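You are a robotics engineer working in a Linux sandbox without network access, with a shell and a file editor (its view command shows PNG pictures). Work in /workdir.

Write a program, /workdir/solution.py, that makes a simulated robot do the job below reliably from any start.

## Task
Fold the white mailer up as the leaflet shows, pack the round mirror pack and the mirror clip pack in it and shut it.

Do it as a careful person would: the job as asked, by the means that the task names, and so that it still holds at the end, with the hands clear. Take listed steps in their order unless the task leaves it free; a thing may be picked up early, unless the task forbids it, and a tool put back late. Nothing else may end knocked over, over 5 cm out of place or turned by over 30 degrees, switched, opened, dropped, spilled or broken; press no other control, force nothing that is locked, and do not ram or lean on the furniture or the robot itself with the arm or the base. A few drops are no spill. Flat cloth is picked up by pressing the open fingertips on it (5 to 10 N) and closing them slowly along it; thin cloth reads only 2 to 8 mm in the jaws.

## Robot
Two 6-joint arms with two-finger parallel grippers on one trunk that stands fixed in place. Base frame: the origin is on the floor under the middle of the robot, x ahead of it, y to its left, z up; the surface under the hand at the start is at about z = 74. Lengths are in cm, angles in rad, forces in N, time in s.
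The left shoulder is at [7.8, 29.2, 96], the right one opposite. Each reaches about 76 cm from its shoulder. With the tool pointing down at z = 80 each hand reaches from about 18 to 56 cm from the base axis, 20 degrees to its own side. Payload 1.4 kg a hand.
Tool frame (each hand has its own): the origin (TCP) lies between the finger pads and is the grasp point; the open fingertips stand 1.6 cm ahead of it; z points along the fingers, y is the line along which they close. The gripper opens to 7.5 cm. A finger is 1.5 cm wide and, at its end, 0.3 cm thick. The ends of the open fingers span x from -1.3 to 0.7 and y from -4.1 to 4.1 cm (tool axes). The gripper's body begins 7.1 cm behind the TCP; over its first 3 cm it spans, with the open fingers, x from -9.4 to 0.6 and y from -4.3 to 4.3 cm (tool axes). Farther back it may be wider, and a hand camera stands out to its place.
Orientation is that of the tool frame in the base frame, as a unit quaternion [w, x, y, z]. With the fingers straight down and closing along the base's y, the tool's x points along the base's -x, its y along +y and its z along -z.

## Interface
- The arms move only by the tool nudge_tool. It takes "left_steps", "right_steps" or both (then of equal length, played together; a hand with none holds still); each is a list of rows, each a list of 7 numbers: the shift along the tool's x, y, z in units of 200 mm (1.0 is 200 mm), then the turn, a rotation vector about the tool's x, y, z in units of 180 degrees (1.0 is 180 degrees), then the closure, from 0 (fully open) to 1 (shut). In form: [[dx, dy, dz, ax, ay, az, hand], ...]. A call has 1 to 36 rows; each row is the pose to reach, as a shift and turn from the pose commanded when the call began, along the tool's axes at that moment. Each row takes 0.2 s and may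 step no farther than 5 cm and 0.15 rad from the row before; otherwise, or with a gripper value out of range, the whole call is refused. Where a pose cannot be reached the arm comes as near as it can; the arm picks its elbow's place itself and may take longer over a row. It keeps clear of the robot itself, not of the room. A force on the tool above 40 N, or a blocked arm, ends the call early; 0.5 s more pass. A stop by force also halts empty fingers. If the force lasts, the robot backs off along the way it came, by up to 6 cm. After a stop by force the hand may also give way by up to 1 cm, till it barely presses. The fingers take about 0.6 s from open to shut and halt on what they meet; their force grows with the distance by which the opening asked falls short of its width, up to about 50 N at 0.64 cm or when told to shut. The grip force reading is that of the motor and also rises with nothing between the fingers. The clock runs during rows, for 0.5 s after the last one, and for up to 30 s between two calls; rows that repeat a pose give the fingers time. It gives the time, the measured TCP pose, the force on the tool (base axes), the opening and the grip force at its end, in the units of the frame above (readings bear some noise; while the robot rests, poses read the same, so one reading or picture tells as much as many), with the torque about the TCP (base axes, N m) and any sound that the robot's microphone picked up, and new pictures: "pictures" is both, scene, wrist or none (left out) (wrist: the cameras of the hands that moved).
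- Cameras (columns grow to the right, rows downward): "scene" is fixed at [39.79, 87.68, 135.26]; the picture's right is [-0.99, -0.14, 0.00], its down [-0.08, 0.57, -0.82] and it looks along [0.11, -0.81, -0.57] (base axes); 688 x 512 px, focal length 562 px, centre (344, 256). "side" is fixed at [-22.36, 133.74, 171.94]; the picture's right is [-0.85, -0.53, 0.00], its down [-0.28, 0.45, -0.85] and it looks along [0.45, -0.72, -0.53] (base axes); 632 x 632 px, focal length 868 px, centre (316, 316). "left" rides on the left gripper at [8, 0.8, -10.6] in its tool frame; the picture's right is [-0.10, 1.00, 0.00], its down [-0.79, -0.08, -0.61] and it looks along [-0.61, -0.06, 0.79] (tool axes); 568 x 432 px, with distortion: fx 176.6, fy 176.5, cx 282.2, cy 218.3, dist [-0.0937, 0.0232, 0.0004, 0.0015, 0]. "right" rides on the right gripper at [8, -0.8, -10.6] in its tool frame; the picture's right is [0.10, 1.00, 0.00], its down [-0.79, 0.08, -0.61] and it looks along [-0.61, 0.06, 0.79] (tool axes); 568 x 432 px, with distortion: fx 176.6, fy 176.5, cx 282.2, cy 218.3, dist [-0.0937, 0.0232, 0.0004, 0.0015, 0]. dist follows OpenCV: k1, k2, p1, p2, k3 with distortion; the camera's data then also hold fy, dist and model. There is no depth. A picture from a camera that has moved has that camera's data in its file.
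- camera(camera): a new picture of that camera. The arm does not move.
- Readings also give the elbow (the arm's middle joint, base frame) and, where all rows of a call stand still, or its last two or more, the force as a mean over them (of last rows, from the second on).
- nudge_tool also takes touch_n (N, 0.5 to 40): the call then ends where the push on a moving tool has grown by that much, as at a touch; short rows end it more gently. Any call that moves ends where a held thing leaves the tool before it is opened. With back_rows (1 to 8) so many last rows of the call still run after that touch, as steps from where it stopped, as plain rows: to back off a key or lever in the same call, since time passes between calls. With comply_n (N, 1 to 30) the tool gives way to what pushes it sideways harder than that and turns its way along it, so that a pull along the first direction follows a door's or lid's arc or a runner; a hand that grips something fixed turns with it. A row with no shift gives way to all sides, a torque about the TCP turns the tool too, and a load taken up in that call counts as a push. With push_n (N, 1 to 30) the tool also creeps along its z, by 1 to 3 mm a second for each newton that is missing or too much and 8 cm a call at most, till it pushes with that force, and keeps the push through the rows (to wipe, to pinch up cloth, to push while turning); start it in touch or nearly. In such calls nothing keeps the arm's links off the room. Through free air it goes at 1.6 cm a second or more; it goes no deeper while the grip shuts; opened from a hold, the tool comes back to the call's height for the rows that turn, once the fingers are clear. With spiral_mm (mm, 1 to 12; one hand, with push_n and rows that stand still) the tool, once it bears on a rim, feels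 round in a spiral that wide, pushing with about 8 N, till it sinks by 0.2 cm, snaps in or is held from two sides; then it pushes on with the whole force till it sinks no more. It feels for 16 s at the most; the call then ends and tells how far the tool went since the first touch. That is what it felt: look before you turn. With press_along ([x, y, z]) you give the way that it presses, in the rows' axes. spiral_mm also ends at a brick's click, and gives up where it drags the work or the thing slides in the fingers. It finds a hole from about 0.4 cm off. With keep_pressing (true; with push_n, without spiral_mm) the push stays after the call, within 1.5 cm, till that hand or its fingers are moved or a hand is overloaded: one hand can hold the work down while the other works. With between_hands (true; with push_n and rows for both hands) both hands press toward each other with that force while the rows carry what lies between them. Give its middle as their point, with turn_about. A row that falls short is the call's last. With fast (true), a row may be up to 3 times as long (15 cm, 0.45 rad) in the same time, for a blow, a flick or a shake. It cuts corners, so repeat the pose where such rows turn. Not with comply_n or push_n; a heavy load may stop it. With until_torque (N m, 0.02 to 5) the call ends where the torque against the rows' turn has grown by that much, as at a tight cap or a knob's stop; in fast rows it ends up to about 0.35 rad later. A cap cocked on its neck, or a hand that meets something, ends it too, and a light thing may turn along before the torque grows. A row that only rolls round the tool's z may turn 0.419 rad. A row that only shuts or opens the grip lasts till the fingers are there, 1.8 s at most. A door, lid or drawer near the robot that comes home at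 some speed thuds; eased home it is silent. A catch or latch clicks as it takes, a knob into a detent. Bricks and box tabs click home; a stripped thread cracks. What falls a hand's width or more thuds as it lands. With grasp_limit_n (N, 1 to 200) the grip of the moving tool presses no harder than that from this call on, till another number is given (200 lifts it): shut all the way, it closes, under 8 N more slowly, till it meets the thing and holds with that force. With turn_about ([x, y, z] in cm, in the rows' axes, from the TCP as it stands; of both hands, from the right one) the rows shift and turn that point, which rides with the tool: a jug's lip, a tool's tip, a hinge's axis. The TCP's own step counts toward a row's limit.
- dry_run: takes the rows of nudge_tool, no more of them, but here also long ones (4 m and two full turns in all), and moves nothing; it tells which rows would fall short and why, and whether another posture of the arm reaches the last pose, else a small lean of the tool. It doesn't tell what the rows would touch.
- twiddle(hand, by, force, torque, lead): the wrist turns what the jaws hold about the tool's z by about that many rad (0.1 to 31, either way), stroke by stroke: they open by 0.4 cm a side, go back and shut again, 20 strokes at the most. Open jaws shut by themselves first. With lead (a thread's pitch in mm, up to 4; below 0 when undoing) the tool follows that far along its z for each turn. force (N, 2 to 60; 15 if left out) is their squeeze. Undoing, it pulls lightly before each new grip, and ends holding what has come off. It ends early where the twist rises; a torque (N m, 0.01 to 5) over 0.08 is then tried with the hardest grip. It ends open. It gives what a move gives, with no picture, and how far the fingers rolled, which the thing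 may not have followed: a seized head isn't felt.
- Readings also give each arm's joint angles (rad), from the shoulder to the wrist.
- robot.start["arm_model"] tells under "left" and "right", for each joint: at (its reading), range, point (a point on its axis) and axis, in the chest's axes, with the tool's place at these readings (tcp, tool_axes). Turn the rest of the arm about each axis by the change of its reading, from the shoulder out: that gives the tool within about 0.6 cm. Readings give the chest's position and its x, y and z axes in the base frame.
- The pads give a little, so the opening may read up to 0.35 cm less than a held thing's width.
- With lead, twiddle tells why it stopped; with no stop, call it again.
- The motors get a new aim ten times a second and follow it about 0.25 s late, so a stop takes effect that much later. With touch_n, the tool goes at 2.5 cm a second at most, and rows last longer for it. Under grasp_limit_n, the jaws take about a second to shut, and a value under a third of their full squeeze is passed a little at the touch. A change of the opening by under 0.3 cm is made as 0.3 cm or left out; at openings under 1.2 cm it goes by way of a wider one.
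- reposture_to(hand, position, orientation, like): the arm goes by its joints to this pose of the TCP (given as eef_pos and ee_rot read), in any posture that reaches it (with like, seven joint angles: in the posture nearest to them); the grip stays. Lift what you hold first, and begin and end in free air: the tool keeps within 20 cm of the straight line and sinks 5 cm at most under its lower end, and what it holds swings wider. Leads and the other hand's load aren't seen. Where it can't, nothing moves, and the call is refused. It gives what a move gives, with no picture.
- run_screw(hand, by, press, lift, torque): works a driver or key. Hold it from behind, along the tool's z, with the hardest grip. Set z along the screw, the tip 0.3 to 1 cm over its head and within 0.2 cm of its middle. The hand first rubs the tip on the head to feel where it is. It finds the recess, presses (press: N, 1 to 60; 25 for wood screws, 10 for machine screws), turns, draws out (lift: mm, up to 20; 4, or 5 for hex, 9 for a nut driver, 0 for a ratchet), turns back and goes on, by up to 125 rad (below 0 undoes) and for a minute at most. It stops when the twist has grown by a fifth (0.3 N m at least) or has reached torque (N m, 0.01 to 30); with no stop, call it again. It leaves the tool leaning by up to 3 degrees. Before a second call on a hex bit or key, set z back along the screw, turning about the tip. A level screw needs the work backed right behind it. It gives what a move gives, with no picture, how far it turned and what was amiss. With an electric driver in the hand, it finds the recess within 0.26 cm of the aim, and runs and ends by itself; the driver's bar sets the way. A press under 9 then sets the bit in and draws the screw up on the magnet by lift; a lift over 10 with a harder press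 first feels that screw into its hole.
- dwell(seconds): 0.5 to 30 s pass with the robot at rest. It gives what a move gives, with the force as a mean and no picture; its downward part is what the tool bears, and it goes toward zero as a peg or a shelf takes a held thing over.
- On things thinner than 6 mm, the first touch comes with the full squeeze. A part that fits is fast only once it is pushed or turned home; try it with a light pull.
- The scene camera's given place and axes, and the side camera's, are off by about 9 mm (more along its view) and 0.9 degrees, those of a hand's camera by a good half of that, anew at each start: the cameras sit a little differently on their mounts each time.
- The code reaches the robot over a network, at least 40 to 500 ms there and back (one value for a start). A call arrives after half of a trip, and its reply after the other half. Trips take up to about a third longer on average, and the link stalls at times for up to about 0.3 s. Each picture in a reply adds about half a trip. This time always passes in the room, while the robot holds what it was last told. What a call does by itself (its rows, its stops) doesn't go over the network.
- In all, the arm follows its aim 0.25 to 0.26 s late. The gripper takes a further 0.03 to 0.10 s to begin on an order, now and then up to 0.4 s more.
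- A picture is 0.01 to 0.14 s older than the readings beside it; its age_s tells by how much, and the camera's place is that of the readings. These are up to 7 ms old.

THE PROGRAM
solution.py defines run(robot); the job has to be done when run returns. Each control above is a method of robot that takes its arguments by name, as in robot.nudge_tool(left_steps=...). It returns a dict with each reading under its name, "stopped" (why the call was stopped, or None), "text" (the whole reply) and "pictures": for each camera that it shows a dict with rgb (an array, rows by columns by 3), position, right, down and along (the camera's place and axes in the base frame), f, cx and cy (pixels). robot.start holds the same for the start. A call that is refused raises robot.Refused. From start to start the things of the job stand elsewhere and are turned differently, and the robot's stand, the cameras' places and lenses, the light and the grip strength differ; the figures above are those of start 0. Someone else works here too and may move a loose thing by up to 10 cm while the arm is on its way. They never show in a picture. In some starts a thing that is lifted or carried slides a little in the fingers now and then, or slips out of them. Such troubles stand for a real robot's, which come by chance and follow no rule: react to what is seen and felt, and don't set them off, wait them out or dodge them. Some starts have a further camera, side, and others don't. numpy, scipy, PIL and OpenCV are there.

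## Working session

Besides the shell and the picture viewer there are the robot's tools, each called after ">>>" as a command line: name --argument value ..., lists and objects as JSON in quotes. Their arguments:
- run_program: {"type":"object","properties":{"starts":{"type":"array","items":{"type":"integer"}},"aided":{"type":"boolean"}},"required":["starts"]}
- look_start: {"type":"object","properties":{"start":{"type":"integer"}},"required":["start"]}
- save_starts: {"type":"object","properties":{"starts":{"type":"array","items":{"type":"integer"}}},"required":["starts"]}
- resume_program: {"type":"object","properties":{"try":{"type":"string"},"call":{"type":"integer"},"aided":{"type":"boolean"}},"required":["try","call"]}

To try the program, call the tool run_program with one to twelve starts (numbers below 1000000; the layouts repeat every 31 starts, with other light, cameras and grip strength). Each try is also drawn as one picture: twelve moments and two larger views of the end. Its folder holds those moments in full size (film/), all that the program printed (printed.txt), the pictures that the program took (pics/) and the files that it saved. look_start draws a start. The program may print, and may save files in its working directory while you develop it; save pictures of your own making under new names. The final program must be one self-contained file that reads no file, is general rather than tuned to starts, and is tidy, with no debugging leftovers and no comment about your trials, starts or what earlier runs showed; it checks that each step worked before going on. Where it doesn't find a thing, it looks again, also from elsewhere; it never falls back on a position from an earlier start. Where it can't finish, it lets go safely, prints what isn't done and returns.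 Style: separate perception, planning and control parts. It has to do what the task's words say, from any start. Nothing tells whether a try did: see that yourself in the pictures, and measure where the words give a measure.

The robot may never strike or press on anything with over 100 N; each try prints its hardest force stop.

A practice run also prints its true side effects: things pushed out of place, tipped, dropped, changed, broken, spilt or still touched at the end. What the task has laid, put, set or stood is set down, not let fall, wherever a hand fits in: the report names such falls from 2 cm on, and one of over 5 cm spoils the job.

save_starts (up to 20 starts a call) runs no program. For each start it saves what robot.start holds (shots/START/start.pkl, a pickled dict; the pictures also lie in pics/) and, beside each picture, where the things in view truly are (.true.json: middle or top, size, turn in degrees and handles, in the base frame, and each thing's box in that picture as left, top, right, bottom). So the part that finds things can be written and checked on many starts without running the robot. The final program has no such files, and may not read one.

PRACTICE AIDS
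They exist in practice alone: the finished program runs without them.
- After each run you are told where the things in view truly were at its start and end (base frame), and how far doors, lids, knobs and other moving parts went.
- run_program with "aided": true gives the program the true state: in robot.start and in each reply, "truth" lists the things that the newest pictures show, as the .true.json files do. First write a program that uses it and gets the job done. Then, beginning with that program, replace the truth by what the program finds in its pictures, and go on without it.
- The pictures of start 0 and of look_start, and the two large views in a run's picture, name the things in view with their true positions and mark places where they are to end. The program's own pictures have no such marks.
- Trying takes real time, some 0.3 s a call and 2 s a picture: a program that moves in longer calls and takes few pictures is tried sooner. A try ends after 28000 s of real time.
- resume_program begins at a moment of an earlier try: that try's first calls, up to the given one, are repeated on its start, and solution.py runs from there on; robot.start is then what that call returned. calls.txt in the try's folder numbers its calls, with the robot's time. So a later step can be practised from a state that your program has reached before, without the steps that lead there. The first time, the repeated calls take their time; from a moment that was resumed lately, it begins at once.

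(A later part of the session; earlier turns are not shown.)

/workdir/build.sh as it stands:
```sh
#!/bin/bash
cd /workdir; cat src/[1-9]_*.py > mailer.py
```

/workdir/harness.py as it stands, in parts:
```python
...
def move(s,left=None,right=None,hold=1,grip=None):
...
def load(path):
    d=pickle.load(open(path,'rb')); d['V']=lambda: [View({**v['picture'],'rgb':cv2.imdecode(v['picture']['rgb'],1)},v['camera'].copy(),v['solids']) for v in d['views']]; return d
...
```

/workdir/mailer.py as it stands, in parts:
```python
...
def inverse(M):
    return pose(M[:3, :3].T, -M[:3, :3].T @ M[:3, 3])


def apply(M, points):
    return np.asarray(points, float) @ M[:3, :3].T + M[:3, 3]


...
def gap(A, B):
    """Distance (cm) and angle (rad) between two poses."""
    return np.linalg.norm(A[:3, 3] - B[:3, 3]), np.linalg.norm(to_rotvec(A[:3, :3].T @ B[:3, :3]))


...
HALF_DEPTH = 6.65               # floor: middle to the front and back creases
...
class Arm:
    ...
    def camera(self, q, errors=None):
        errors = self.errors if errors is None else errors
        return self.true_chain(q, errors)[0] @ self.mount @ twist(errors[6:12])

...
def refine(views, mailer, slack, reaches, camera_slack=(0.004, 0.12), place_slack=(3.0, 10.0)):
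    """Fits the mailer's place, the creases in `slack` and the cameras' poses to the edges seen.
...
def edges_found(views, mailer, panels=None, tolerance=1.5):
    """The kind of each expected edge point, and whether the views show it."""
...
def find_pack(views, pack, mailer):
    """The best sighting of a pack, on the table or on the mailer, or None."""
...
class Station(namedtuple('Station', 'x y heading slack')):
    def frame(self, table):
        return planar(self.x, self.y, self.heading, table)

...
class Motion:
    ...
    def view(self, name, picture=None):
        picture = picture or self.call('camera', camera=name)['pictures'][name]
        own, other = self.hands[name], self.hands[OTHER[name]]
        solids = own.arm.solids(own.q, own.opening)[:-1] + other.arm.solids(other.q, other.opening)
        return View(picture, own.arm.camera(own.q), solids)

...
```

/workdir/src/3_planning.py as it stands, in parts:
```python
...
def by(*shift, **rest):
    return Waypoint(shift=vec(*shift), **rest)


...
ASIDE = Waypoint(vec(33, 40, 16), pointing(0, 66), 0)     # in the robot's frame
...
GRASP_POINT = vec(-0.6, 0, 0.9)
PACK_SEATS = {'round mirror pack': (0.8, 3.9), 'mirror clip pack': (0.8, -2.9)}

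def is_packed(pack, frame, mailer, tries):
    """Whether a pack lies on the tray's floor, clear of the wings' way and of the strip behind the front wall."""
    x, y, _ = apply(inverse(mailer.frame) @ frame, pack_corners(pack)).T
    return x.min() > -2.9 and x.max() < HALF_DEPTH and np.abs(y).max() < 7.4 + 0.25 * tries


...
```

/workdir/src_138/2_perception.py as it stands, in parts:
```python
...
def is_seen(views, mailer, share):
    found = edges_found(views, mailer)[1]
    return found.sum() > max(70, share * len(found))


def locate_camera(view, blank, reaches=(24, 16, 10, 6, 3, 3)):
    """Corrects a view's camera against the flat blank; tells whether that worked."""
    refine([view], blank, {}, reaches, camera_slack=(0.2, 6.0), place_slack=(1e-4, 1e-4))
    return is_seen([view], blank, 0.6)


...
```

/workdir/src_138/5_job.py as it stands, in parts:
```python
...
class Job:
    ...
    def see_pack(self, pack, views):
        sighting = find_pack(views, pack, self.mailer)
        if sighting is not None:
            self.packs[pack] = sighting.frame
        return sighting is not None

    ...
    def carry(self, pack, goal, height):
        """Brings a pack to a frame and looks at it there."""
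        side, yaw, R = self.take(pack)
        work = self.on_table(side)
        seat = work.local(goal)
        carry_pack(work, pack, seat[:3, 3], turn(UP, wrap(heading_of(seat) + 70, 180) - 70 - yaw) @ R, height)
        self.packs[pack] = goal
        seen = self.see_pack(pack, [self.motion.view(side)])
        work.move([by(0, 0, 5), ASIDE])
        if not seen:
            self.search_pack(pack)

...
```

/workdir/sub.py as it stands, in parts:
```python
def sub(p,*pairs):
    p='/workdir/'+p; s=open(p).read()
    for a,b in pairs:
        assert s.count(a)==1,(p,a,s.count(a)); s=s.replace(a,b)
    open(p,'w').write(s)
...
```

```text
truly, parts that move: white mailer left front ear turns from 90 (shut) to 0 (open) degrees: -0 at the start, -70.4 to 141.6 on the way, 89.6 at the end; white mailer left inner wall turns from 90 (shut) to 0 (open) degrees: 0 at the start, -0.1 to 108.4 on the way, 90.1 at the end; white mailer left wall top turns from 90 (shut) to 0 (open) degrees: 0 at the start, -1.5 to 99.4 on the way, 89.3 at the end; white mailer right inner wall turns from 90 (shut) to 0 (open) degrees: 0 at the start, -0.1 to 107.8 on the way, 88.2 at the end; white mailer left outer wall turns from 90 (shut) to 0 (open) degrees: 0 at the start, -0.1 to 90.7 on the way, 89.6 at the end; white mailer right wall top turns from 90 (shut) to 0 (open) degrees: 0 at the start, -1.4 to 99.6 on the way, 91.2 at the end; white mailer front wall turns from 90 (shut) to 0 (open) degrees: 0 at the start, 0 to 158.7 on the way, 89.3 at the end; white mailer left back ear turns from 90 (shut) to 0 (open) degrees: 0 at the start, -71.1 to 144.1 on the way, 89.6 at the end
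The mailer is folded, packed and shut.

start 113: the program ran to its end; ended at 1512 s after 449 calls; force stops 0; side effects: none; picture: runs/138_start113/film.png
truly, at the start (base frame, cm): white mailer middle [39.7, 22.3, 74.1], turned -55.0 degrees; round mirror pack middle [35.0, 51.2, 75.0], turned -180.0 degrees; white mailer inside top [40.0, 22.6, 74.3], turned -55.0 degrees; mirror clip pack middle [43.4, -19.6, 75.0], turned -35.0 degrees; white mailer left inner wall middle [27.2, 39.9, 74.1], turned to 0.0 degrees (shut 90.0, open 0.0); white mailer left wall top middle [29.3, 36.9, 74.1], turned to 0.0 degrees (shut 90.0, open 0.0); white mailer left outer wall middle [31.4, 33.9, 74.1], turned to 0.0 degrees (shut 90.0, open 0.0); white mailer left front ear middle [23.8, 27.6, 74.1], turned to -0.0 degrees (shut 90.0, open 0.0); white mailer left back ear middle [39.9, 39.0, 74.1], turned to 0.0 degrees (shut 90.0, open 0.0); white mailer left lid wing middle [48.9, 43.9, 74.1], turned to 0.0 degrees (shut 90.0, open 0.0)
truly, at the end (base frame, cm): white mailer middle [37.1, -5.1, 74.1], turned -3.0 degrees; round mirror pack middle [32.8, -4.3, 75.3], turned 178.0 degrees; white mailer inside top [37.2, -4.7, 74.3], turned -3.0 degrees; mirror clip pack middle [41.1, -4.3, 75.3], turned 175.0 degrees; white mailer front wall middle [36.7, -11.8, 77.5], turned to 89.3 degrees (shut 90.0, open 0.0); white mailer tuck flap middle [36.8, -11.5, 77.4], turned to 88.1 degrees (shut 90.0, open 0.0); white mailer back wall middle [37.5, 1.5, 77.5], turned to 90.6 degrees (shut 90.0, open 0.0); white mailer left front ear middle [26.4, -8.1, 77.4], turned to 89.6 degrees (shut 90.0, open 0.0); white mailer left wall top middle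 [26.6, -4.5, 80.8], turned to 90.4 degrees (shut 90.0, open 0.0); white mailer left back ear middle [26.9, -0.9, 77.3], turned to 89.6 degrees (shut 90.0, open 0.0); white mailer lid middle [37.1, -5.0, 80.6], turned to 91.5 degrees (shut 90.0, open 0.0); white mailer left lid wing middle [27.9, -4.5, 78.1], turned to 99.8 degrees (shut 90.0, open 0.0); white mailer left inner wall middle [27.0, -4.5, 77.5], turned to 89.0 degrees (shut 90.0, open 0.0); white mailer left outer wall middle [26.3, -4.4, 77.5], turned to 89.6 degrees (shut 90.0, open 0.0); white mailer right front ear middle [47.4, -9.4, 77.4], turned to 89.6 degrees (shut 90.0, open 0.0); white mailer right wall top middle [47.6, -5.8, 80.9], turned to 87.2 degrees (shut 90.0, open 0.0)
truly, parts that move: white mailer left inner wall turns from 90 (shut) to 0 (open) degrees: 0 at the start, 0 to 109 on the way, 89 at the end; white mailer left wall top turns from 90 (shut) to 0 (open) degrees: 0 at the start, -1.2 to 98.8 on the way, 90.4 at the end; white mailer left outer wall turns from 90 (shut) to 0 (open) degrees: 0 at the start, -0.1 to 90.4 on the way, 89.6 at the end; white mailer left front ear turns from 90 (shut) to 0 (open) degrees: -0 at the start, -71.3 to 138.5 on the way, 89.6 at the end; white mailer left back ear turns from 90 (shut) to 0 (open) degrees: 0 at the start, -72.5 to 144.7 on the way, 89.6 at the end; white mailer left lid wing turns from 90 (shut) to 0 (open) degrees: 0 at the start, 0 to 172 on the way, 99.8 at the end; white mailer back wall turns from 90 (shut) to 0 (open) degrees: -0 at the start, -0.2 to 159.4 on the way, 90.6 at the end; white mailer front wall turns from 90 (shut) to 0 (open) degrees: 0 at the start, 0 to 159 on the way, 89.3 at the end
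The mailer is folded, packed and shut.

start 114: the program ran to its end; ended at 1635 s after 490 calls; force stops 0; side effects: none; picture: runs/138_start114/film.png
truly, at the start (base frame, cm): white mailer middle [39.9, 0.7, 74.1], turned -54.0 degrees; round mirror pack middle [47.2, 42.7, 75.0], turned 45.0 degrees; white mailer inside top [40.2, 1.0, 74.3], turned -54.0 degrees; mirror clip pack middle [39.9, -26.3, 75.0], turned 87.0 degrees; white mailer left back ear middle [40.0, 17.5, 74.1], turned to 0.0 degrees (shut 90.0, open 0.0); white mailer left wall top middle [29.4, 15.2, 74.1], turned to 0.0 degrees (shut 90.0, open 0.0); white mailer front wall middle [31.8, -5.1, 74.1], turned to 0.0 degrees (shut 90.0, open 0.0); white mailer left outer wall middle [31.6, 12.2, 74.1], turned to 0.0 degrees (shut 90.0, open 0.0); white mailer left inner wall middle [27.3, 18.2, 74.1], turned to 0.0 degrees (shut 90.0, open 0.0); white mailer right front ear middle [39.8, -16.0, 74.1], turned to -0.0 degrees (shut 90.0, open 0.0); white mailer left lid wing middle [48.9, 22.4, 74.1], turned to 0.0 degrees (shut 90.0, open 0.0); white mailer left front ear middle [24.0, 5.9, 74.1], turned to -0.0 degrees (shut 90.0, open 0.0); white mailer back wall middle [48.0, 6.6, 74.1], turned to -0.0 degrees (shut 90.0, open 0.0); white mailer right outer wall middle [48.2, -10.7, 74.1], turned to 0.0 degrees (shut 90.0, open 0.0); white mailer right wall top middle [50.4, -13.7, 74.1], turned to 0.0 degrees (shut 90.0, open 0.0); white mailer lid middle [56.0, 12.4, 74.1], turned to 0.0 degrees (shut 90.0, open 0.0)
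truly, at the end (base frame, cm): white mailer middle [38.0, -3.3, 74.1], turned -1.0 degrees; round mirror pack middle [33.5, -3.1, 75.3], turned 92.0 degrees; white mailer inside top [38.0, -2.9, 74.3], turned -1.0 degrees; mirror clip pack middle [41.4, -3.4, 75.3], turned 178.0 degrees; white mailer front wall middle [37.8, -10.0, 77.5], turned to 89.3 degrees (shut 90.0, open 0.0); white mailer tuck flap middle [37.8, -9.7, 77.4], turned to 88.3 degrees (shut 90.0, open 0.0); white mailer back wall middle [38.1, 3.3, 77.5], turned to 90.8 degrees (shut 90.0, open 0.0); white mailer left front ear middle [27.4, -6.7, 77.4], turned to 89.6 degrees (shut 90.0, open 0.0); white mailer left back ear middle [27.6, 0.6, 77.3], turned to 89.6 degrees (shut 90.0, open 0.0); white mailer left wall top middle [27.5, -3.1, 80.9], turned to 89.0 degrees (shut 90.0, open 0.0); white mailer lid middle [38.0, -3.2, 80.6], turned to 91.3 degrees (shut 90.0, open 0.0); white mailer left lid wing middle [28.8, -3.0, 78.2], turned to 102.3 degrees (shut 90.0, open 0.0); white mailer left inner wall middle [27.8, -3.1, 77.6], turned to 90.4 degrees (shut 90.0, open 0.0); white mailer left outer wall middle [27.1, -3.0, 77.5], turned to 89.6 degrees (shut 90.0, open 0.0); white mailer right front ear middle [48.4, -7.2, 77.4], turned to 89.6 degrees (shut 90.0, open 0.0); white mailer right wall top middle [48.5, -3.5, 80.9], turned to 88.9 degrees (shut 90.0, open 0.0)
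truly, parts that move: white mailer left back ear turns from 90 (shut) to 0 (open) degrees: 0 at the start, -72.5 to 139.6 on the way, 89.6 at the end; white mailer left wall top turns from 90 (shut) to 0 (open) degrees: 0 at the start, -0.7 to 98.7 on the way, 89 at the end; white mailer front wall turns from 90 (shut) to 0 (open) degrees: 0 at the start, 0 to 158.4 on the way, 89.3 at the end; white mailer left outer wall turns from 90 (shut) to 0 (open) degrees: 0 at the start, -0.1 to 90.4 on the way, 89.6 at the end; white mailer left inner wall turns from 90 (shut) to 0 (open) degrees: 0 at the start, -0.1 to 109.5 on the way, 90.4 at the end; white mailer right front ear turns from 90 (shut) to 0 (open) degrees: -0 at the start, -69.3 to 140.4 on the way, 89.6 at the end; white mailer left lid wing turns from 90 (shut) to 0 (open) degrees: 0 at the start, 0 to 171.1 on the way, 102.3 at the end; white mailer left front ear turns from 90 (shut) to 0 (open) degrees: -0 at the start, -69.3 to 139.7 on the way, 89.6 at the end
Trouble with folding the right wing: stopped in row 1 (right hand): the held thing left the tool
The mailer is folded, packed and shut.

start 115: the program ran to its end; ended at 1589 s after 491 calls; force stops 0; side effects: none; picture: runs/138_start115/film.png
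truly, at the start (base frame, cm): white mailer middle [36.6, 13.0, 74.1], turned -94.0 degrees; round mirror pack middle [38.8, 43.8, 75.0], turned 37.0 degrees; white mailer inside top [37.0, 13.0, 74.3], turned -94.0 degrees; mirror clip pack middle [37.9, -20.8, 75.0], turned -90.0 degrees; white mailer right front ear middle [25.8, 0.3, 74.1], turned to -0.0 degrees (shut 90.0, open 0.0); white mailer right outer wall middle [35.6, -1.1, 74.1], turned to 0.0 degrees (shut 90.0, open 0.0); white mailer right wall top middle [35.4, -4.8, 74.1], turned to 0.0 degrees (shut 90.0, open 0.0); white mailer right inner wall middle [35.1, -8.4, 74.1], turned to 0.0 degrees (shut 90.0, open 0.0); white mailer front wall middle [26.7, 13.7, 74.1], turned to 0.0 degrees (shut 90.0, open 0.0); white mailer left front ear middle [27.7, 27.2, 74.1], turned to -0.0 degrees (shut 90.0, open 0.0); white mailer left outer wall middle [37.6, 27.2, 74.1], turned to 0.0 degrees (shut 90.0, open 0.0); white mailer left wall top middle [37.9, 30.9, 74.1], turned to 0.0 degrees (shut 90.0, open 0.0); white mailer right back ear middle [45.5, -1.1, 74.1], turned to 0.0 degrees (shut 90.0, open 0.0); white mailer left inner wall middle [38.2, 34.5, 74.1], turned to 0.0 degrees (shut 90.0, open 0.0); white mailer left back ear middle [47.4, 25.8, 74.1], turned to 0.0 degrees (shut 90.0, open 0.0); white mailer back wall middle [46.6, 12.3, 74.1], turned to -0.0 degrees (shut 90.0, open 0.0)
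truly, at the end (base frame, cm): white mailer middle [39.1, -3.9, 74.1], turned -4.0 degrees; round mirror pack middle [34.1, -3.5, 75.3], turned -2.0 degrees; white mailer inside top [39.1, -3.5, 74.3], turned -4.0 degrees; mirror clip pack middle [42.0, -4.5, 75.3], turned -7.0 degrees; white mailer front wall middle [38.6, -10.5, 77.5], turned to 89.2 degrees (shut 90.0, open 0.0); white mailer tuck flap middle [38.6, -10.2, 77.4], turned to 88.7 degrees (shut 90.0, open 0.0); white mailer back wall middle [39.5, 2.7, 77.5], turned to 91.1 degrees (shut 90.0, open 0.0); white mailer left back ear middle [28.8, 0.5, 77.3], turned to 89.6 degrees (shut 90.0, open 0.0); white mailer left front ear middle [28.3, -6.8, 77.4], turned to 89.6 degrees (shut 90.0, open 0.0); white mailer left wall top middle [28.6, -3.1, 80.9], turned to 88.0 degrees (shut 90.0, open 0.0); white mailer lid middle [39.1, -3.8, 80.6], turned to 90.9 degrees (shut 90.0, open 0.0); white mailer left lid wing middle [29.9, -3.2, 78.2], turned to 102.9 degrees (shut 90.0, open 0.0); white mailer left inner wall middle [28.9, -3.1, 77.6], turned to 91.4 degrees (shut 90.0, open 0.0); white mailer left outer wall middle [28.2, -3.1, 77.5], turned to 89.6 degrees (shut 90.0, open 0.0); white mailer right front ear middle [49.3, -8.3, 77.4], turned to 89.6 degrees (shut 90.0, open 0.0); white mailer right wall top middle [49.6, -4.6, 80.8], turned to 90.6 degrees (shut 90.0, open 0.0)
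truly, parts that move: white mailer right front ear turns from 90 (shut) to 0 (open) degrees: -0 at the start, -69.4 to 137.3 on the way, 89.6 at the end; white mailer right outer wall turns from 90 (shut) to 0 (open) degrees: 0 at the start, -0.1 to 90.4 on the way, 89.6 at the end; white mailer right wall top turns from 90 (shut) to 0 (open) degrees: 0 at the start, -1.2 to 99.6 on the way, 90.6 at the end; white mailer right inner wall turns from 90 (shut) to 0 (open) degrees: 0 at the start, -0.1 to 110 on the way, 88.8 at the end; white mailer front wall turns from 90 (shut) to 0 (open) degrees: 0 at the start, 0 to 158.4 on the way, 89.2 at the end; white mailer left front ear turns from 90 (shut) to 0 (open) degrees: -0 at the start, -69.4 to 139.8 on the way, 89.6 at the end; white mailer left outer wall turns from 90 (shut) to 0 (open) degrees: 0 at the start, -0.1 to 90.5 on the way, 89.6 at the end; white mailer left wall top turns from 90 (shut) to 0 (open) degrees: 0 at the start, -1.3 to 99.4 on the way, 88 at the end
The mailer is folded, packed and shut.

start 116: the program ran to its end; ended at 1424 s after 451 calls; force stops 0; side effects: none; picture: runs/138_start116/film.png
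truly, at the start (base frame, cm): white mailer middle [42.6, 5.4, 74.1], turned -71.0 degrees; round mirror pack middle [43.8, 41.3, 75.0], turned 140.0 degrees; white mailer inside top [43.0, 5.5, 74.3], turned -71.0 degrees; mirror clip pack middle [39.6, -24.6, 75.0], turned 102.0 degrees; white mailer front wall middle [33.2, 2.1, 74.1], turned to 0.0 degrees (shut 90.0, open 0.0); white mailer right front ear middle [37.7, -10.6, 74.1], turned to -0.0 degrees (shut 90.0, open 0.0); white mailer right outer wall middle [47.3, -8.0, 74.1], turned to 0.0 degrees (shut 90.0, open 0.0); white mailer left front ear middle [28.8, 14.9, 74.1], turned to -0.0 degrees (shut 90.0, open 0.0); white mailer right wall top middle [48.5, -11.5, 74.1], turned to 0.0 degrees (shut 90.0, open 0.0); white mailer right inner wall middle [49.7, -14.9, 74.1], turned to 0.0 degrees (shut 90.0, open 0.0); white mailer left inner wall middle [35.5, 25.7, 74.1], turned to 0.0 degrees (shut 90.0, open 0.0); white mailer left outer wall middle [37.9, 18.8, 74.1], turned to 0.0 degrees (shut 90.0, open 0.0); checked cloth middle [64.3, 57.5, 76.1], its own corners [[75.7, 59.9, 74.1], [68.0, 49.9, 74.1], [60.0, 56.3, 77.1], [62.7, 70.7, 74.1]], 27% lying open; white mailer left wall top middle [36.7, 22.3, 74.1], turned to 0.0 degrees (shut 90.0, open 0.0); white mailer right back ear middle [56.4, -4.1, 74.1], turned to 0.0 degrees (shut 90.0, open 0.0); white mailer back wall middle [52.1, 8.7, 74.1], turned to -0.0 degrees (shut 90.0, open 0.0)
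truly, at the end (base frame, cm): white mailer middle [38.4, -3.3, 74.1], turned -1.0 degrees; round mirror pack middle [33.7, -3.0, 75.3], turned -179.0 degrees; mirror clip pack middle [41.7, -3.2, 75.3], turned 178.0 degrees; white mailer front wall middle [38.3, -10.0, 77.5], turned to 89.2 degrees (shut 90.0, open 0.0); white mailer back wall middle [38.5, 3.3, 77.5], turned to 91.1 degrees (shut 90.0, open 0.0); white mailer tuck flap middle [38.3, -9.7, 77.4], turned to 88.7 degrees (shut 90.0, open 0.0); white mailer left front ear middle [27.8, -6.9, 77.4], turned to 89.6 degrees (shut 90.0, open 0.0); white mailer left back ear middle [27.9, 0.4, 77.3], turned to 89.6 degrees (shut 90.0, open 0.0); white mailer left wall top middle [27.9, -3.2, 80.9], turned to 89.4 degrees (shut 90.0, open 0.0); white mailer lid middle [38.4, -3.3, 80.6], turned to 90.9 degrees (shut 90.0, open 0.0); white mailer left lid wing middle [29.0, -3.2, 78.1], turned to 97.7 degrees (shut 90.0, open 0.0); white mailer left inner wall middle [28.3, -3.2, 77.6], turned to 90.0 degrees (shut 90.0, open 0.0); white mailer left outer wall middle [27.5, -3.2, 77.5], turned to 89.6 degrees (shut 90.0, open 0.0); white mailer right back ear middle [48.9, 0.2, 77.3], turned to 89.6 degrees (shut 90.0, open 0.0); white mailer right wall top middle [48.9, -3.4, 80.9], turned to 89.6 degrees (shut 90.0, open 0.0); white mailer right lid wing middle [47.6, -3.4, 78.1], turned to 100.2 degrees (shut 90.0, open 0.0)
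truly, parts that move: white mailer front wall turns from 90 (shut) to 0 (open) degrees: 0 at the start, 0 to 159.1 on the way, 89.2 at the end; white mailer right front ear turns from 90 (shut) to 0 (open) degrees: -0 at the start, -71.7 to 140.7 on the way, 89.6 at the end; white mailer right outer wall turns from 90 (shut) to 0 (open) degrees: 0 at the start, -0.1 to 90.4 on the way, 89.6 at the end; white mailer left front ear turns from 90 (shut) to 0 (open) degrees: -0 at the start, -71.7 to 140.4 on the way, 89.6 at the end; white mailer right wall top turns from 90 (shut) to 0 (open) degrees: 0 at the start, -0.8 to 99.6 on the way, 89.6 at the end; white mailer right inner wall turns from 90 (shut) to 0 (open) degrees: 0 at the start, -0.1 to 108.7 on the way, 89.8 at the end; white mailer left inner wall turns from 90 (shut) to 0 (open) degrees: 0 at the start, -0.1 to 108 on the way, 90 at the end; white mailer left outer wall turns from 90 (shut) to 0 (open) degrees: 0 at the start, -0.1 to 90.5 on the way, 89.6 at the end
The mailer is folded, packed and shut.

start 117: the program ran to its end; ended at 1540 s after 456 calls; force stops 0; side effects: none; picture: runs/138_start117/film.png
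truly, at the start (base frame, cm): white mailer middle [40.2, 17.1, 74.1], turned -118.0 degrees; round mirror pack middle [43.7, 48.1, 75.0], turned -50.0 degrees; white mailer inside top [40.6, 16.9, 74.3], turned -118.0 degrees; mirror clip pack middle [45.1, -18.7, 75.0], turned -120.0 degrees; white mailer left front ear middle [37.9, 33.7, 74.1], turned to -0.0 degrees (shut 90.0, open 0.0); white mailer right inner wall middle [30.0, -1.8, 74.1], turned to 0.0 degrees (shut 90.0, open 0.0); white mailer left inner wall middle [50.4, 36.0, 74.1], turned to 0.0 degrees (shut 90.0, open 0.0); white mailer left wall top middle [48.7, 32.9, 74.1], turned to 0.0 degrees (shut 90.0, open 0.0); white mailer right wall top middle [31.7, 1.4, 74.1], turned to 0.0 degrees (shut 90.0, open 0.0); white mailer left outer wall middle [47.0, 29.6, 74.1], turned to 0.0 degrees (shut 90.0, open 0.0); white mailer front wall middle [31.4, 21.8, 74.1], turned to 0.0 degrees (shut 90.0, open 0.0)
truly, at the end (base frame, cm): white mailer middle [38.3, -2.5, 74.1], turned -1.0 degrees; round mirror pack middle [33.8, -2.3, 75.3], turned -90.0 degrees; white mailer inside top [38.3, -2.1, 74.3], turned -1.0 degrees; mirror clip pack middle [41.4, -2.5, 75.3], turned -4.0 degrees; white mailer front wall middle [38.2, -9.2, 77.5], turned to 89.2 degrees (shut 90.0, open 0.0); white mailer tuck flap middle [38.2, -8.9, 77.4], turned to 88.7 degrees (shut 90.0, open 0.0); white mailer back wall middle [38.5, 4.1, 77.5], turned to 91.1 degrees (shut 90.0, open 0.0); white mailer left front ear middle [27.7, -5.9, 77.4], turned to 89.6 degrees (shut 90.0, open 0.0); white mailer left back ear middle [27.9, 1.3, 77.3], turned to 89.6 degrees (shut 90.0, open 0.0); white mailer left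 wall top middle [27.8, -2.3, 80.9], turned to 89.6 degrees (shut 90.0, open 0.0); white mailer lid middle [38.3, -2.5, 80.6], turned to 90.9 degrees (shut 90.0, open 0.0); white mailer left lid wing middle [29.2, -2.3, 78.2], turned to 102.7 degrees (shut 90.0, open 0.0); white mailer left inner wall middle [28.2, -2.3, 77.6], turned to 89.8 degrees (shut 90.0, open 0.0); white mailer left outer wall middle [27.5, -2.3, 77.5], turned to 89.6 degrees (shut 90.0, open 0.0); white mailer right front ear middle [48.8, -6.4, 77.4], turned to 89.6 degrees (shut 90.0, open 0.0); white mailer right back ear middle [48.9, 0.8, 77.3], turned to 89.6 degrees (shut 90.0, open 0.0)
truly, parts that move: white mailer left front ear turns from 90 (shut) to 0 (open) degrees: -0 at the start, -67.7 to 141.3 on the way, 89.6 at the end; white mailer right inner wall turns from 90 (shut) to 0 (open) degrees: 0 at the start, -0.3 to 107.3 on the way, 90 at the end; white mailer left inner wall turns from 90 (shut) to 0 (open) degrees: 0 at the start, 0 to 106.4 on the way, 89.8 at the end; white mailer left wall top turns from 90 (shut) to 0 (open) degrees: 0 at the start, -0.9 to 98.8 on the way, 89.6 at the end; white mailer right wall top turns from 90 (shut) to 0 (open) degrees: 0 at the start, -1.1 to 99.6 on the way, 89.4 at the end; white mailer left outer wall turns from 90 (shut) to 0 (open) degrees: 0 at the start, -0.1 to 90.4 on the way, 89.6 at the end; white mailer front wall turns from 90 (shut) to 0 (open) degrees: 0 at the start, 0 to 157.9 on the way, 89.2 at the end; white mailer left back ear turns from 90 (shut) to 0 (open) degrees: 0 at the start, -70.3 to 143.2 on the way, 89.6 at the end
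The mailer is folded, packed and shut.

start 118: the program ran to its end; ended at 1690 s after 448 calls; force stops 0; side effects: none; picture: runs/138_start118/film.png
truly, at the start (base frame, cm): white mailer middle [32.0, 9.0, 74.1], turned -85.0 degrees; round mirror pack middle [39.7, 43.2, 75.0], turned 153.0 degrees; white mailer inside top [32.4, 9.0, 74.3], turned -85.0 degrees; mirror clip pack middle [39.3, -32.6, 75.0], turned 46.0 degrees; white mailer right front ear middle [23.3, -5.3, 74.1], turned to -0.0 degrees (shut 90.0, open 0.0); white mailer right outer wall middle [33.2, -5.2, 74.1], turned to 0.0 degrees (shut 90.0, open 0.0); white mailer right wall top middle [33.5, -8.8, 74.1], turned to 0.0 degrees (shut 90.0, open 0.0); white mailer right inner wall middle [33.8, -12.4, 74.1], turned to 0.0 degrees (shut 90.0, open 0.0); white mailer front wall middle [22.0, 8.2, 74.1], turned to 0.0 degrees (shut 90.0, open 0.0); white mailer right back ear middle [42.9, -3.6, 74.1], turned to 0.0 degrees (shut 90.0, open 0.0); white mailer left inner wall middle [30.2, 30.4, 74.1], turned to 0.0 degrees (shut 90.0, open 0.0); white mailer back wall middle [42.0, 9.8, 74.1], turned to -0.0 degrees (shut 90.0, open 0.0); white mailer left wall top middle [30.5, 26.8, 74.1], turned to 0.0 degrees (shut 90.0, open 0.0); white mailer right lid wing middle [52.9, -1.5, 74.1], turned to 0.0 degrees (shut 90.0, open 0.0); white mailer left outer wall middle [30.8, 23.1, 74.1], turned to 0.0 degrees (shut 90.0, open 0.0); white mailer left front ear middle [21.0, 21.6, 74.1], turned to -0.0 degrees (shut 90.0, open 0.0)
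truly, at the end (base frame, cm): white mailer middle [38.7, -3.7, 74.1], turned -3.0 degrees; round mirror pack middle [34.0, -3.3, 75.3], turned 179.0 degrees; white mailer inside top [38.8, -3.3, 74.3], turned -3.0 degrees; mirror clip pack middle [42.1, -4.2, 75.3], turned 171.0 degrees; white mailer front wall middle [38.4, -10.4, 77.5], turned to 89.2 degrees (shut 90.0, open 0.0); white mailer back wall middle [39.1, 2.9, 77.5], turned to 91.1 degrees (shut 90.0, open 0.0); white mailer tuck flap middle [38.4, -10.1, 77.4], turned to 88.7 degrees (shut 90.0, open 0.0); white mailer left back ear middle [28.4, 0.4, 77.3], turned to 89.6 degrees (shut 90.0, open 0.0); white mailer left front ear middle [28.0, -6.8, 77.4], turned to 89.6 degrees (shut 90.0, open 0.0); white mailer left wall top middle [28.2, -3.2, 80.9], turned to 87.9 degrees (shut 90.0, open 0.0); white mailer lid middle [38.7, -3.7, 80.6], turned to 90.9 degrees (shut 90.0, open 0.0); white mailer left lid wing middle [29.6, -3.2, 78.2], turned to 102.9 degrees (shut 90.0, open 0.0); white mailer left inner wall middle [28.6, -3.2, 77.6], turned to 91.4 degrees (shut 90.0, open 0.0); white mailer left outer wall middle [27.9, -3.1, 77.5], turned to 89.6 degrees (shut 90.0, open 0.0); white mailer right front ear middle [49.0, -8.0, 77.4], turned to 89.6 degrees (shut 90.0, open 0.0); white mailer right wall top middle [49.2, -4.3, 80.9], turned to 89.2 degrees (shut 90.0, open 0.0)
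truly, parts that move: white mailer right front ear turns from 90 (shut) to 0 (open) degrees: -0 at the start, -53.7 to 134.3 on the way, 89.6 at the end; white mailer right outer wall turns from 90 (shut) to 0 (open) degrees: 0 at the start, -0.1 to 90.4 on the way, 89.6 at the end; white mailer right wall top turns from 90 (shut) to 0 (open) degrees: 0 at the start, -1.2 to 99.5 on the way, 89.2 at the end; white mailer right inner wall turns from 90 (shut) to 0 (open) degrees: 0 at the start, -0.1 to 107.9 on the way, 90.1 at the end; white mailer front wall turns from 90 (shut) to 0 (open) degrees: 0 at the start, 0 to 153.7 on the way, 89.2 at the end; white mailer right back ear turns from 90 (shut) to 0 (open) degrees: 0 at the start, -73.5 to 141 on the way, 89.6 at the end; white mailer left inner wall turns from 90 (shut) to 0 (open) degrees: 0 at the start, -0.1 to 108.9 on the way, 91.4 at the end; white mailer back wall turns from 90 (shut) to 0 (open) degrees: -0 at the start, -0.1 to 159.7 on the way, 91.1 at the end
The mailer is folded, packed and shut.

start 119: the program ran to its end; ended at 1509 s after 506 calls; force stops 0; side effects: none; picture: runs/138_start119/film.png
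truly, at the start (base frame, cm): white mailer middle [36.6, 9.2, 74.1], turned -52.0 degrees; round mirror pack middle [43.1, 43.9, 75.0], turned -156.0 degrees; white mailer inside top [36.9, 9.5, 74.3], turned -52.0 degrees; mirror clip pack middle [45.4, -21.9, 75.0], turned -104.0 degrees; white mailer left back ear middle [36.0, 25.9, 74.1], turned to 0.0 degrees (shut 90.0, open 0.0); white mailer left outer wall middle [27.8, 20.4, 74.1], turned to 0.0 degrees (shut 90.0, open 0.0); white mailer left wall top middle [25.5, 23.3, 74.1], turned to 0.0 degrees (shut 90.0, open 0.0); white mailer left inner wall middle [23.3, 26.1, 74.1], turned to 0.0 degrees (shut 90.0, open 0.0); white mailer left lid wing middle [44.7, 31.2, 74.1], turned to 0.0 degrees (shut 90.0, open 0.0); white mailer left front ear middle [20.5, 13.7, 74.1], turned to -0.0 degrees (shut 90.0, open 0.0); white mailer back wall middle [44.4, 15.4, 74.1], turned to -0.0 degrees (shut 90.0, open 0.0); white mailer lid middle [52.2, 21.5, 74.1], turned to 0.0 degrees (shut 90.0, open 0.0); white mailer front wall middle [28.7, 3.1, 74.1], turned to 0.0 degrees (shut 90.0, open 0.0); white mailer tuck flap middle [59.6, 27.4, 74.1], turned to -0.0 degrees (shut 90.0, open 0.0); white mailer right back ear middle [52.7, 4.7, 74.1], turned to 0.0 degrees (shut 90.0, open 0.0); white mailer right outer wall middle [45.3, -1.9, 74.1], turned to 0.0 degrees (shut 90.0, open 0.0)
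truly, at the end (base frame, cm): white mailer middle [39.6, -3.8, 74.1], turned -4.0 degrees; round mirror pack middle [34.9, -3.2, 75.3], turned 178.0 degrees; white mailer inside top [39.7, -3.4, 74.3], turned -4.0 degrees; mirror clip pack middle [43.2, -3.8, 75.3], turned -7.0 degrees; white mailer front wall middle [39.2, -10.4, 77.5], turned to 89.2 degrees (shut 90.0, open 0.0); white mailer tuck flap middle [39.2, -10.1, 77.4], turned to 88.7 degrees (shut 90.0, open 0.0); white mailer back wall middle [40.1, 2.8, 77.5], turned to 91.1 degrees (shut 90.0, open 0.0); white mailer left front ear middle [28.9, -6.7, 77.4], turned to 89.6 degrees (shut 90.0, open 0.0); white mailer left back ear middle [29.4, 0.5, 77.3], turned to 89.6 degrees (shut 90.0, open 0.0); white mailer left wall top middle [29.1, -3.1, 80.9], turned to 88.8 degrees (shut 90.0, open 0.0); white mailer lid middle [39.6, -3.7, 80.6], turned to 90.9 degrees (shut 90.0, open 0.0); white mailer left lid wing middle [30.5, -3.2, 78.2], turned to 102.9 degrees (shut 90.0, open 0.0); white mailer left inner wall middle [29.5, -3.1, 77.6], turned to 90.6 degrees (shut 90.0, open 0.0); white mailer left outer wall middle [28.8, -3.0, 77.5], turned to 89.6 degrees (shut 90.0, open 0.0); white mailer right front ear middle [49.9, -8.1, 77.4], turned to 89.6 degrees (shut 90.0, open 0.0); white mailer right wall top middle [50.1, -4.4, 80.9], turned to 90.2 degrees (shut 90.0, open 0.0)
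truly, parts that move: white mailer left back ear turns from 90 (shut) to 0 (open) degrees: 0 at the start, -70.8 to 141.2 on the way, 89.6 at the end; white mailer left outer wall turns from 90 (shut) to 0 (open) degrees: 0 at the start, -0.1 to 90.6 on the way, 89.6 at the end; white mailer left wall top turns from 90 (shut) to 0 (open) degrees: 0 at the start, -0.7 to 99.3 on the way, 88.8 at the end; white mailer left inner wall turns from 90 (shut) to 0 (open) degrees: 0 at the start, 0 to 109.2 on the way, 90.6 at the end; white mailer left lid wing turns from 90 (shut) to 0 (open) degrees: 0 at the start, 0 to 172 on the way, 102.9 at the end; white mailer left front ear turns from 90 (shut) to 0 (open) degrees: -0 at the start, -68 to 141.2 on the way, 89.6 at the end; white mailer back wall turns from 90 (shut) to 0 (open) degrees: -0 at the start, -0.1 to 158.8 on the way, 91.1 at the end; white mailer lid turns from 90 (shut) to 0 (open) degrees: 0 at the start, -55.4 to 90.9 on the way, 90.9 at the end
The mailer is folded, packed and shut.
```

View /workdir/runs/138_start113/film.png

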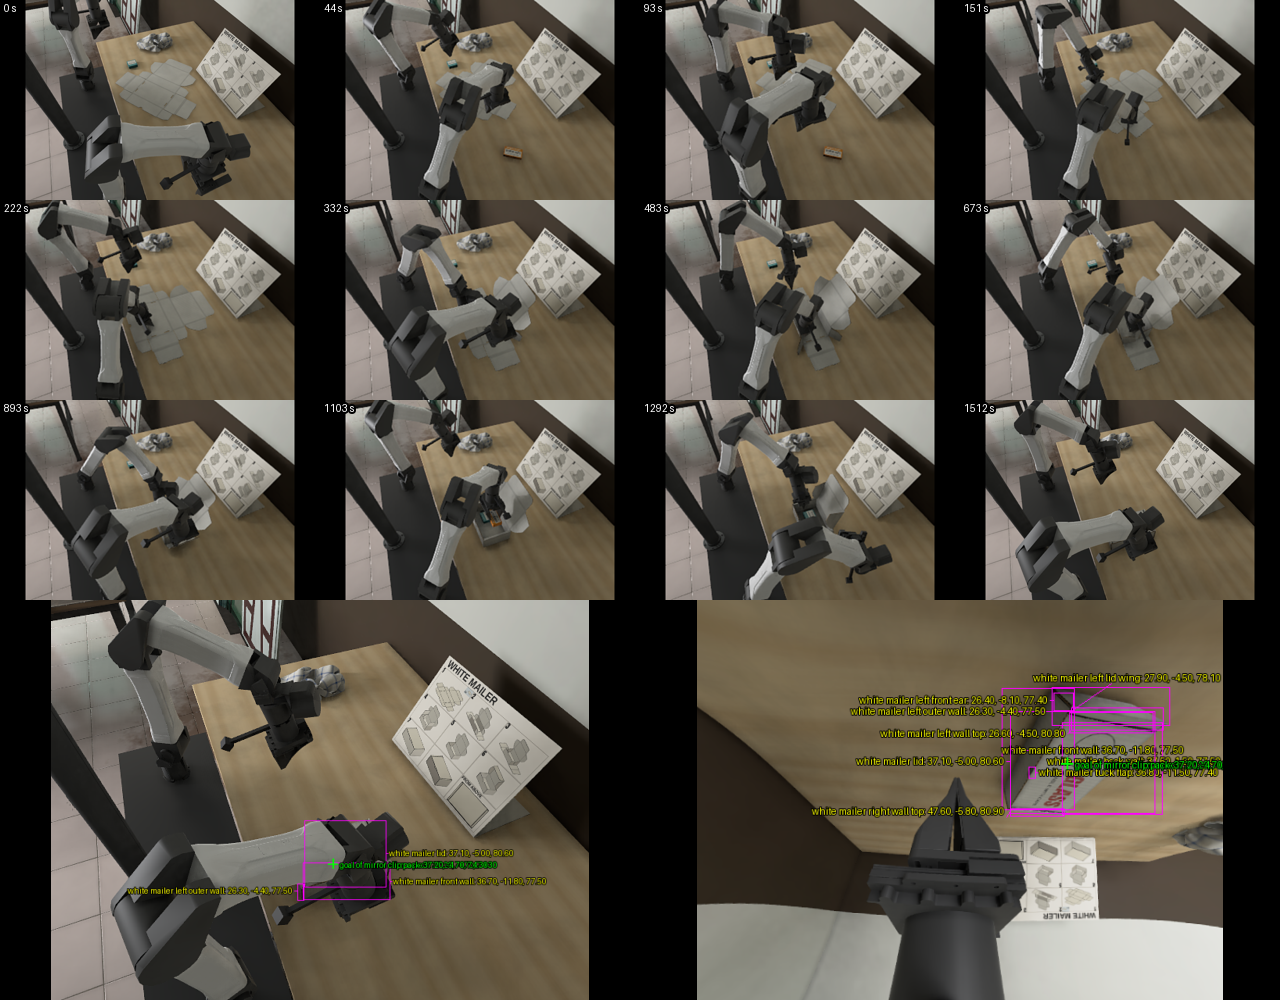

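```bash
cd /workdir && cat > t30.py <<'E'
import glob,sys
from harness import *
for f in sorted(glob.glob('runs/13[267]_*/pack*.pkl')):
    d=load(f); t=d['truth']; m=d['mailer']; T=d['true']
    if not t or T is None or m['front']<80: continue
    # truth in the true mailer frame: undo the survey offset by using raw truth of the run's last look
    V=d['V'](); s=find_pack(V,d['pack'],m)
    if s is None: continue
    p=apply(inverse(m.frame),s.frame[:3,3])
    if abs(p[1])>10 or abs(p[0])>6: continue
    mk=sorted(glob.glob(f.rsplit('/',1)[0]+'/m*.pkl'))[0]; C=pickle.load(open(mk,'rb'))['C']
    q=apply(inverse(T.frame)@C,t['centre'])
    V=d['V'](); c0=V[0].camera.copy(); V[0].table_edge=d['edge']
    refine(V,m,{},(10,6,4,3,3),camera_slack=(0.02,0.6),place_slack=(1e-4,1e-4)); k,fo=edges_found(V,m)
    s2=find_pack(V,d['pack'],m); p2=apply(inverse(m.frame),s2.frame[:3,3]) if s2 else np.full(3,np.nan)
    print(f[5:],d['pack'].name[:5],'true',q[:2].round(2),'err',(p-q)[:2].round(2),'refined',(p2-q)[:2].round(2),fo.sum(),len(fo),np.round(gap(c0,V[0].camera),3))
E
OMP_NUM_THREADS=1 python t30.py
```

```text
132_start22/pack0379.pkl round true [0.6  4.63] err [ 0.18 -0.54] refined [-0.04 -0.12] 85 92 [0.236 0.015]
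132_start22/pack0400.pkl mirro true [ 0.54 -3.37] err [0.08 0.19] refined [-0.5 -0. ] 88 111 [0.922 0.025]
132_start23/pack0372.pkl round true [0.48 4.49] err [ 0.01 -0.27] refined [-0.17 -0.11] 81 84 [0.165 0.01 ]
132_start23/pack0393.pkl mirro true [ 0.29 -3.81] err [0.29 0.28] refined [-0.13  0.11] 89 92 [0.506 0.01 ]
132_start24/pack0390.pkl round true [0.43 4.19] err [ 0.17 -0.3 ] refined [-0.16 -0.07] 83 88 [0.441 0.011]
132_start24/pack0411.pkl mirro true [ 0.41 -3.81] err [0.34 0.23] refined [-0.11  0.13] 94 100 [0.405 0.01 ]
132_start25/pack0379.pkl round true [0.79 4.58] err [-0.04 -0.48] refined [-0.18 -0.16] 88 96 [0.179 0.013]
132_start25/pack0400.pkl mirro true [ 0.56 -3.83] err [0.22 0.47] refined [-0.11  0.15] 89 91 [0.589 0.009]
132_start26/pack0401.pkl round true [0.56 5.01] err [ 0.43 -0.6 ] refined [-0.08 -0.07] 91 93 [0.35  0.019]
132_start26/pack0422.pkl mirro true [ 0.51 -3.8 ] err [0.18 0.33] refined [-0.12  0.04] 87 91 [0.258 0.016]
132_start28/pack0353.pkl round true [0.59 4.58] err [ 0.1  -0.48] refined [-0.17 -0.1 ] 80 84 [0.234 0.015]
132_start28/pack0374.pkl mirro true [ 0.27 -3.92] err [0.42 0.45] refined [-0.05  0.2 ] 89 92 [1.084 0.025]
136_start22/pack0402.pkl round true [0.59 4.89] err [ 0.17 -0.55] refined [-0.08 -0.14] 86 93 [0.199 0.014]
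136_start22/pack0443.pkl mirro true [ 0.4  -2.91] err [0.14 0.11] refined [-0.67 -0.09] 80 94 [1.465 0.023]
137_start23/pack0377.pkl round true [0.67 4.38] err [ 0.01 -0.39] refined [-0.22 -0.09] 81 85 [0.152 0.012]
137_start23/pack0398.pkl round true [0.67 4.38] err [-0.31 -0.38] refined [0.11 0.27] 158 162 [0.263 0.012]
137_start23/pack0402.pkl round true [0.67 4.38] err [ 0.13 -0.23] refined [-0.16 -0.09] 64 70 [0.402 0.011]
137_start23/pack0411.pkl round true [0.47 4.19] err [ 0.17 -0.29] refined [-0.19 -0.04] 81 85 [0.335 0.009]
137_start23/pack0432.pkl mirro true [ 0.35 -3.5 ] err [0.16 0.37] refined [-0.18  0.13] 97 101 [0.374 0.007]
137_start23/pack0442.pkl mirro true [ 0.35 -3.5 ] err [-0.83 -0.59] refined [-0.36 -0.05] 158 161 [0.197 0.014]
137_start23/pack0446.pkl mirro true [ 0.35 -3.5 ] err [0.03 0.35] refined [-0.14  0.15] 70 72 [0.392 0.013]
137_start23/pack0455.pkl mirro true [ 0.44 -3.8 ] err [0.17 0.34] refined [-0.16  0.12] 102 104 [0.418 0.01 ]
```

```bash
cd /workdir && python - <<'E'
from sub import *
sub('src/2_perception.py',
('''def locate_camera(view, blank, reaches=(24, 16, 10, 6, 3, 3)):
    """Corrects a view's camera against the flat blank; tells whether that worked."""
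    refine([view], blank, {}, reaches, camera_slack=(0.2, 6.0), place_slack=(1e-4, 1e-4))
    return is_seen([view], blank, 0.6)
''','''def locate_camera(view, mailer, reaches=(24, 16, 10, 6, 3, 3), slack=(0.2, 6.0)):
    """Corrects a view's camera against the mailer; tells whether that worked."""
    refine([view], mailer, {}, reaches, camera_slack=slack, place_slack=(1e-4, 1e-4))
    return is_seen([view], mailer, 0.6)
'''))
sub('src/3_planning.py',
("(0.8, 3.9), 'mirror clip pack': (0.8, -2.9)}","(0.9, 3.9), 'mirror clip pack': (0.8, -2.7)}"),
("return x.min() > -2.9 and x.max() < HALF_DEPTH and np.abs(y).max() < 7.4 + 0.25 * tries",
 "return x.min() > -2.8 - 0.2 * tries and x.max() < HALF_DEPTH and np.abs(y).max() < 7.7 + 0.2 * tries"))
sub('src/5_job.py',
('''        seen = self.see_pack(pack, [self.motion.view(side)])
        work.move([by(0, 0, 5), ASIDE])
''','''        view = self.motion.view(side)
        locate_camera(view, self.mailer, (10, 6, 4, 3, 3), (0.015, 0.3))
        seen = self.see_pack(pack, [view])
        work.move([by(0, 0, 5), ASIDE])
'''))
E
./build.sh
cat > t31.py <<'E'
import glob,sys
from harness import *
n=0;E=[]
for f in sorted(glob.glob('runs/13[267]_*/pack*.pkl')+glob.glob('runs/129_*/pack*.pkl')):
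    d=load(f); t=d['truth']; m=d['mailer']; T=d['true']
    if not t or T is None: continue
    V=d['V'](); s=find_pack(V,d['pack'],m)
    if s is None: continue
    V=d['V'](); c0=V[0].camera.copy(); ok=locate_camera(V[0],m,(10,6,4,3,3),(0.015,0.3)); s2=find_pack(V,d['pack'],m)
    p=apply(inverse(m.frame),s.frame[:3,3])
    if abs(p[1])>10 or abs(p[0])>6:
        E.append(np.linalg.norm(s2.frame[:3,3]-s.frame[:3,3]) if s2 else 99); continue
    mk=sorted(glob.glob(f.rsplit('/',1)[0]+'/m*.pkl'))[0]; C=pickle.load(open(mk,'rb'))['C']
    q=apply(inverse(T.frame)@C,t['centre']); p2=apply(inverse(m.frame),s2.frame[:3,3])
    print(f[5:],d['pack'].name[:5],q[:2].round(2),(p2-q)[:2].round(2),ok)
print('outside: change',np.percentile(E,[50,90,100]).round(2),len(E))
E
OMP_NUM_THREADS=1 python t31.py 2>&1 | tail -50
```

```text
129_start1/pack0426.pkl round [0.6  4.58] [-0.18 -0.12] True
129_start1/pack0451.pkl mirro [ 0.65 -3.81] [-0.17  0.13] True
129_start10/pack0380.pkl round [0.47 4.64] [-0.06 -0.13] True
129_start10/pack0401.pkl mirro [ 0.72 -4.06] [-0.04  0.08] True
129_start18/pack0362.pkl round [0.9  4.45] [-0.23 -0.21] True
129_start18/pack0383.pkl mirro [ 0.17 -4.1 ] [-0.09  0.18] True
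129_start20/pack0375.pkl round [0.54 4.46] [-0.11  0.01] True
129_start20/pack0396.pkl mirro [ 0.78 -3.84] [-0.08  0.14] True
129_start21/pack0339.pkl round [0.55 4.69] [-0.18 -0.13] True
129_start21/pack0360.pkl mirro [ 0.41 -3.71] [-0.17  0.1 ] True
129_start7/pack0363.pkl round [0.37 4.91] [-0.2  -0.09] True
129_start7/pack0384.pkl mirro [-0.01 -3.8 ] [-0.17  0.11] True
132_start22/pack0379.pkl round [0.6  4.63] [-0.04 -0.12] True
132_start22/pack0400.pkl mirro [ 0.54 -3.37] [-0.5 -0. ] True
132_start23/pack0372.pkl round [0.48 4.49] [-0.17 -0.11] True
132_start23/pack0393.pkl mirro [ 0.29 -3.81] [-0.13  0.11] True
132_start24/pack0390.pkl round [0.43 4.19] [-0.17 -0.07] True
132_start24/pack0411.pkl mirro [ 0.41 -3.81] [-0.13  0.13] True
132_start25/pack0379.pkl round [0.79 4.58] [-0.18 -0.16] True
132_start25/pack0400.pkl mirro [ 0.56 -3.83] [-0.11  0.16] True
132_start26/pack0401.pkl round [0.56 5.01] [-0.08 -0.07] True
132_start26/pack0422.pkl mirro [ 0.51 -3.8 ] [-0.12  0.04] True
132_start28/pack0353.pkl round [0.59 4.58] [-0.18 -0.1 ] True
132_start28/pack0374.pkl mirro [ 0.27 -3.92] [-0.16  0.18] True
136_start22/pack0402.pkl round [0.59 4.89] [-0.07 -0.14] True
136_start22/pack0443.pkl mirro [ 0.4  -2.91] [-0.55 -0.11] True
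137_start23/pack0377.pkl round [0.67 4.38] [-0.22 -0.09] True
137_start23/pack0398.pkl round [0.67 4.38] [0.11 0.27] True
137_start23/pack0402.pkl round [0.67 4.38] [-0.17 -0.1 ] False
137_start23/pack0411.pkl round [0.47 4.19] [-0.2  -0.04] True
137_start23/pack0432.pkl mirro [ 0.35 -3.5 ] [-0.18  0.13] True
137_start23/pack0442.pkl mirro [ 0.35 -3.5 ] [-0.37 -0.05] True
137_start23/pack0446.pkl mirro [ 0.35 -3.5 ] [-0.15  0.15] False
137_start23/pack0455.pkl mirro [ 0.44 -3.8 ] [-0.16  0.13] True
outside: change [ 0.45  0.83 99.  ] 118
```

```bash
cd /workdir && ./build.sh && cp mailer.py solution.py && cp mailer.py v_139.py && rm -rf src_139 && cp -r src src_139 && awk 'length>120' solution.py | wc -l && python -c "import solution" && diff v_138.py solution.py; ls runs | tail -3
```

```text
0
582,585c582,585
< def locate_camera(view, blank, reaches=(24, 16, 10, 6, 3, 3)):
<     """Corrects a view's camera against the flat blank; tells whether that worked."""
<     refine([view], blank, {}, reaches, camera_slack=(0.2, 6.0), place_slack=(1e-4, 1e-4))
<     return is_seen([view], blank, 0.6)
---
> def locate_camera(view, mailer, reaches=(24, 16, 10, 6, 3, 3), slack=(0.2, 6.0)):
>     """Corrects a view's camera against the mailer; tells whether that worked."""
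>     refine([view], mailer, {}, reaches, camera_slack=slack, place_slack=(1e-4, 1e-4))
>     return is_seen([view], mailer, 0.6)
1159c1159
< PACK_SEATS = {'round mirror pack': (0.8, 3.9), 'mirror clip pack': (0.8, -2.9)}
---
> PACK_SEATS = {'round mirror pack': (0.9, 3.9), 'mirror clip pack': (0.8, -2.7)}
1165c1165
<     return x.min() > -2.9 and x.max() < HALF_DEPTH and np.abs(y).max() < 7.4 + 0.25 * tries
---
>     return x.min() > -2.8 - 0.2 * tries and x.max() < HALF_DEPTH and np.abs(y).max() < 7.7 + 0.2 * tries
2108c2108,2110
<         seen = self.see_pack(pack, [self.motion.view(side)])
---
>         view = self.motion.view(side)
>         locate_camera(view, self.mailer, (10, 6, 4, 3, 3), (0.015, 0.3))
>         seen = self.see_pack(pack, [view])
138_start117
138_start118
138_start119
```

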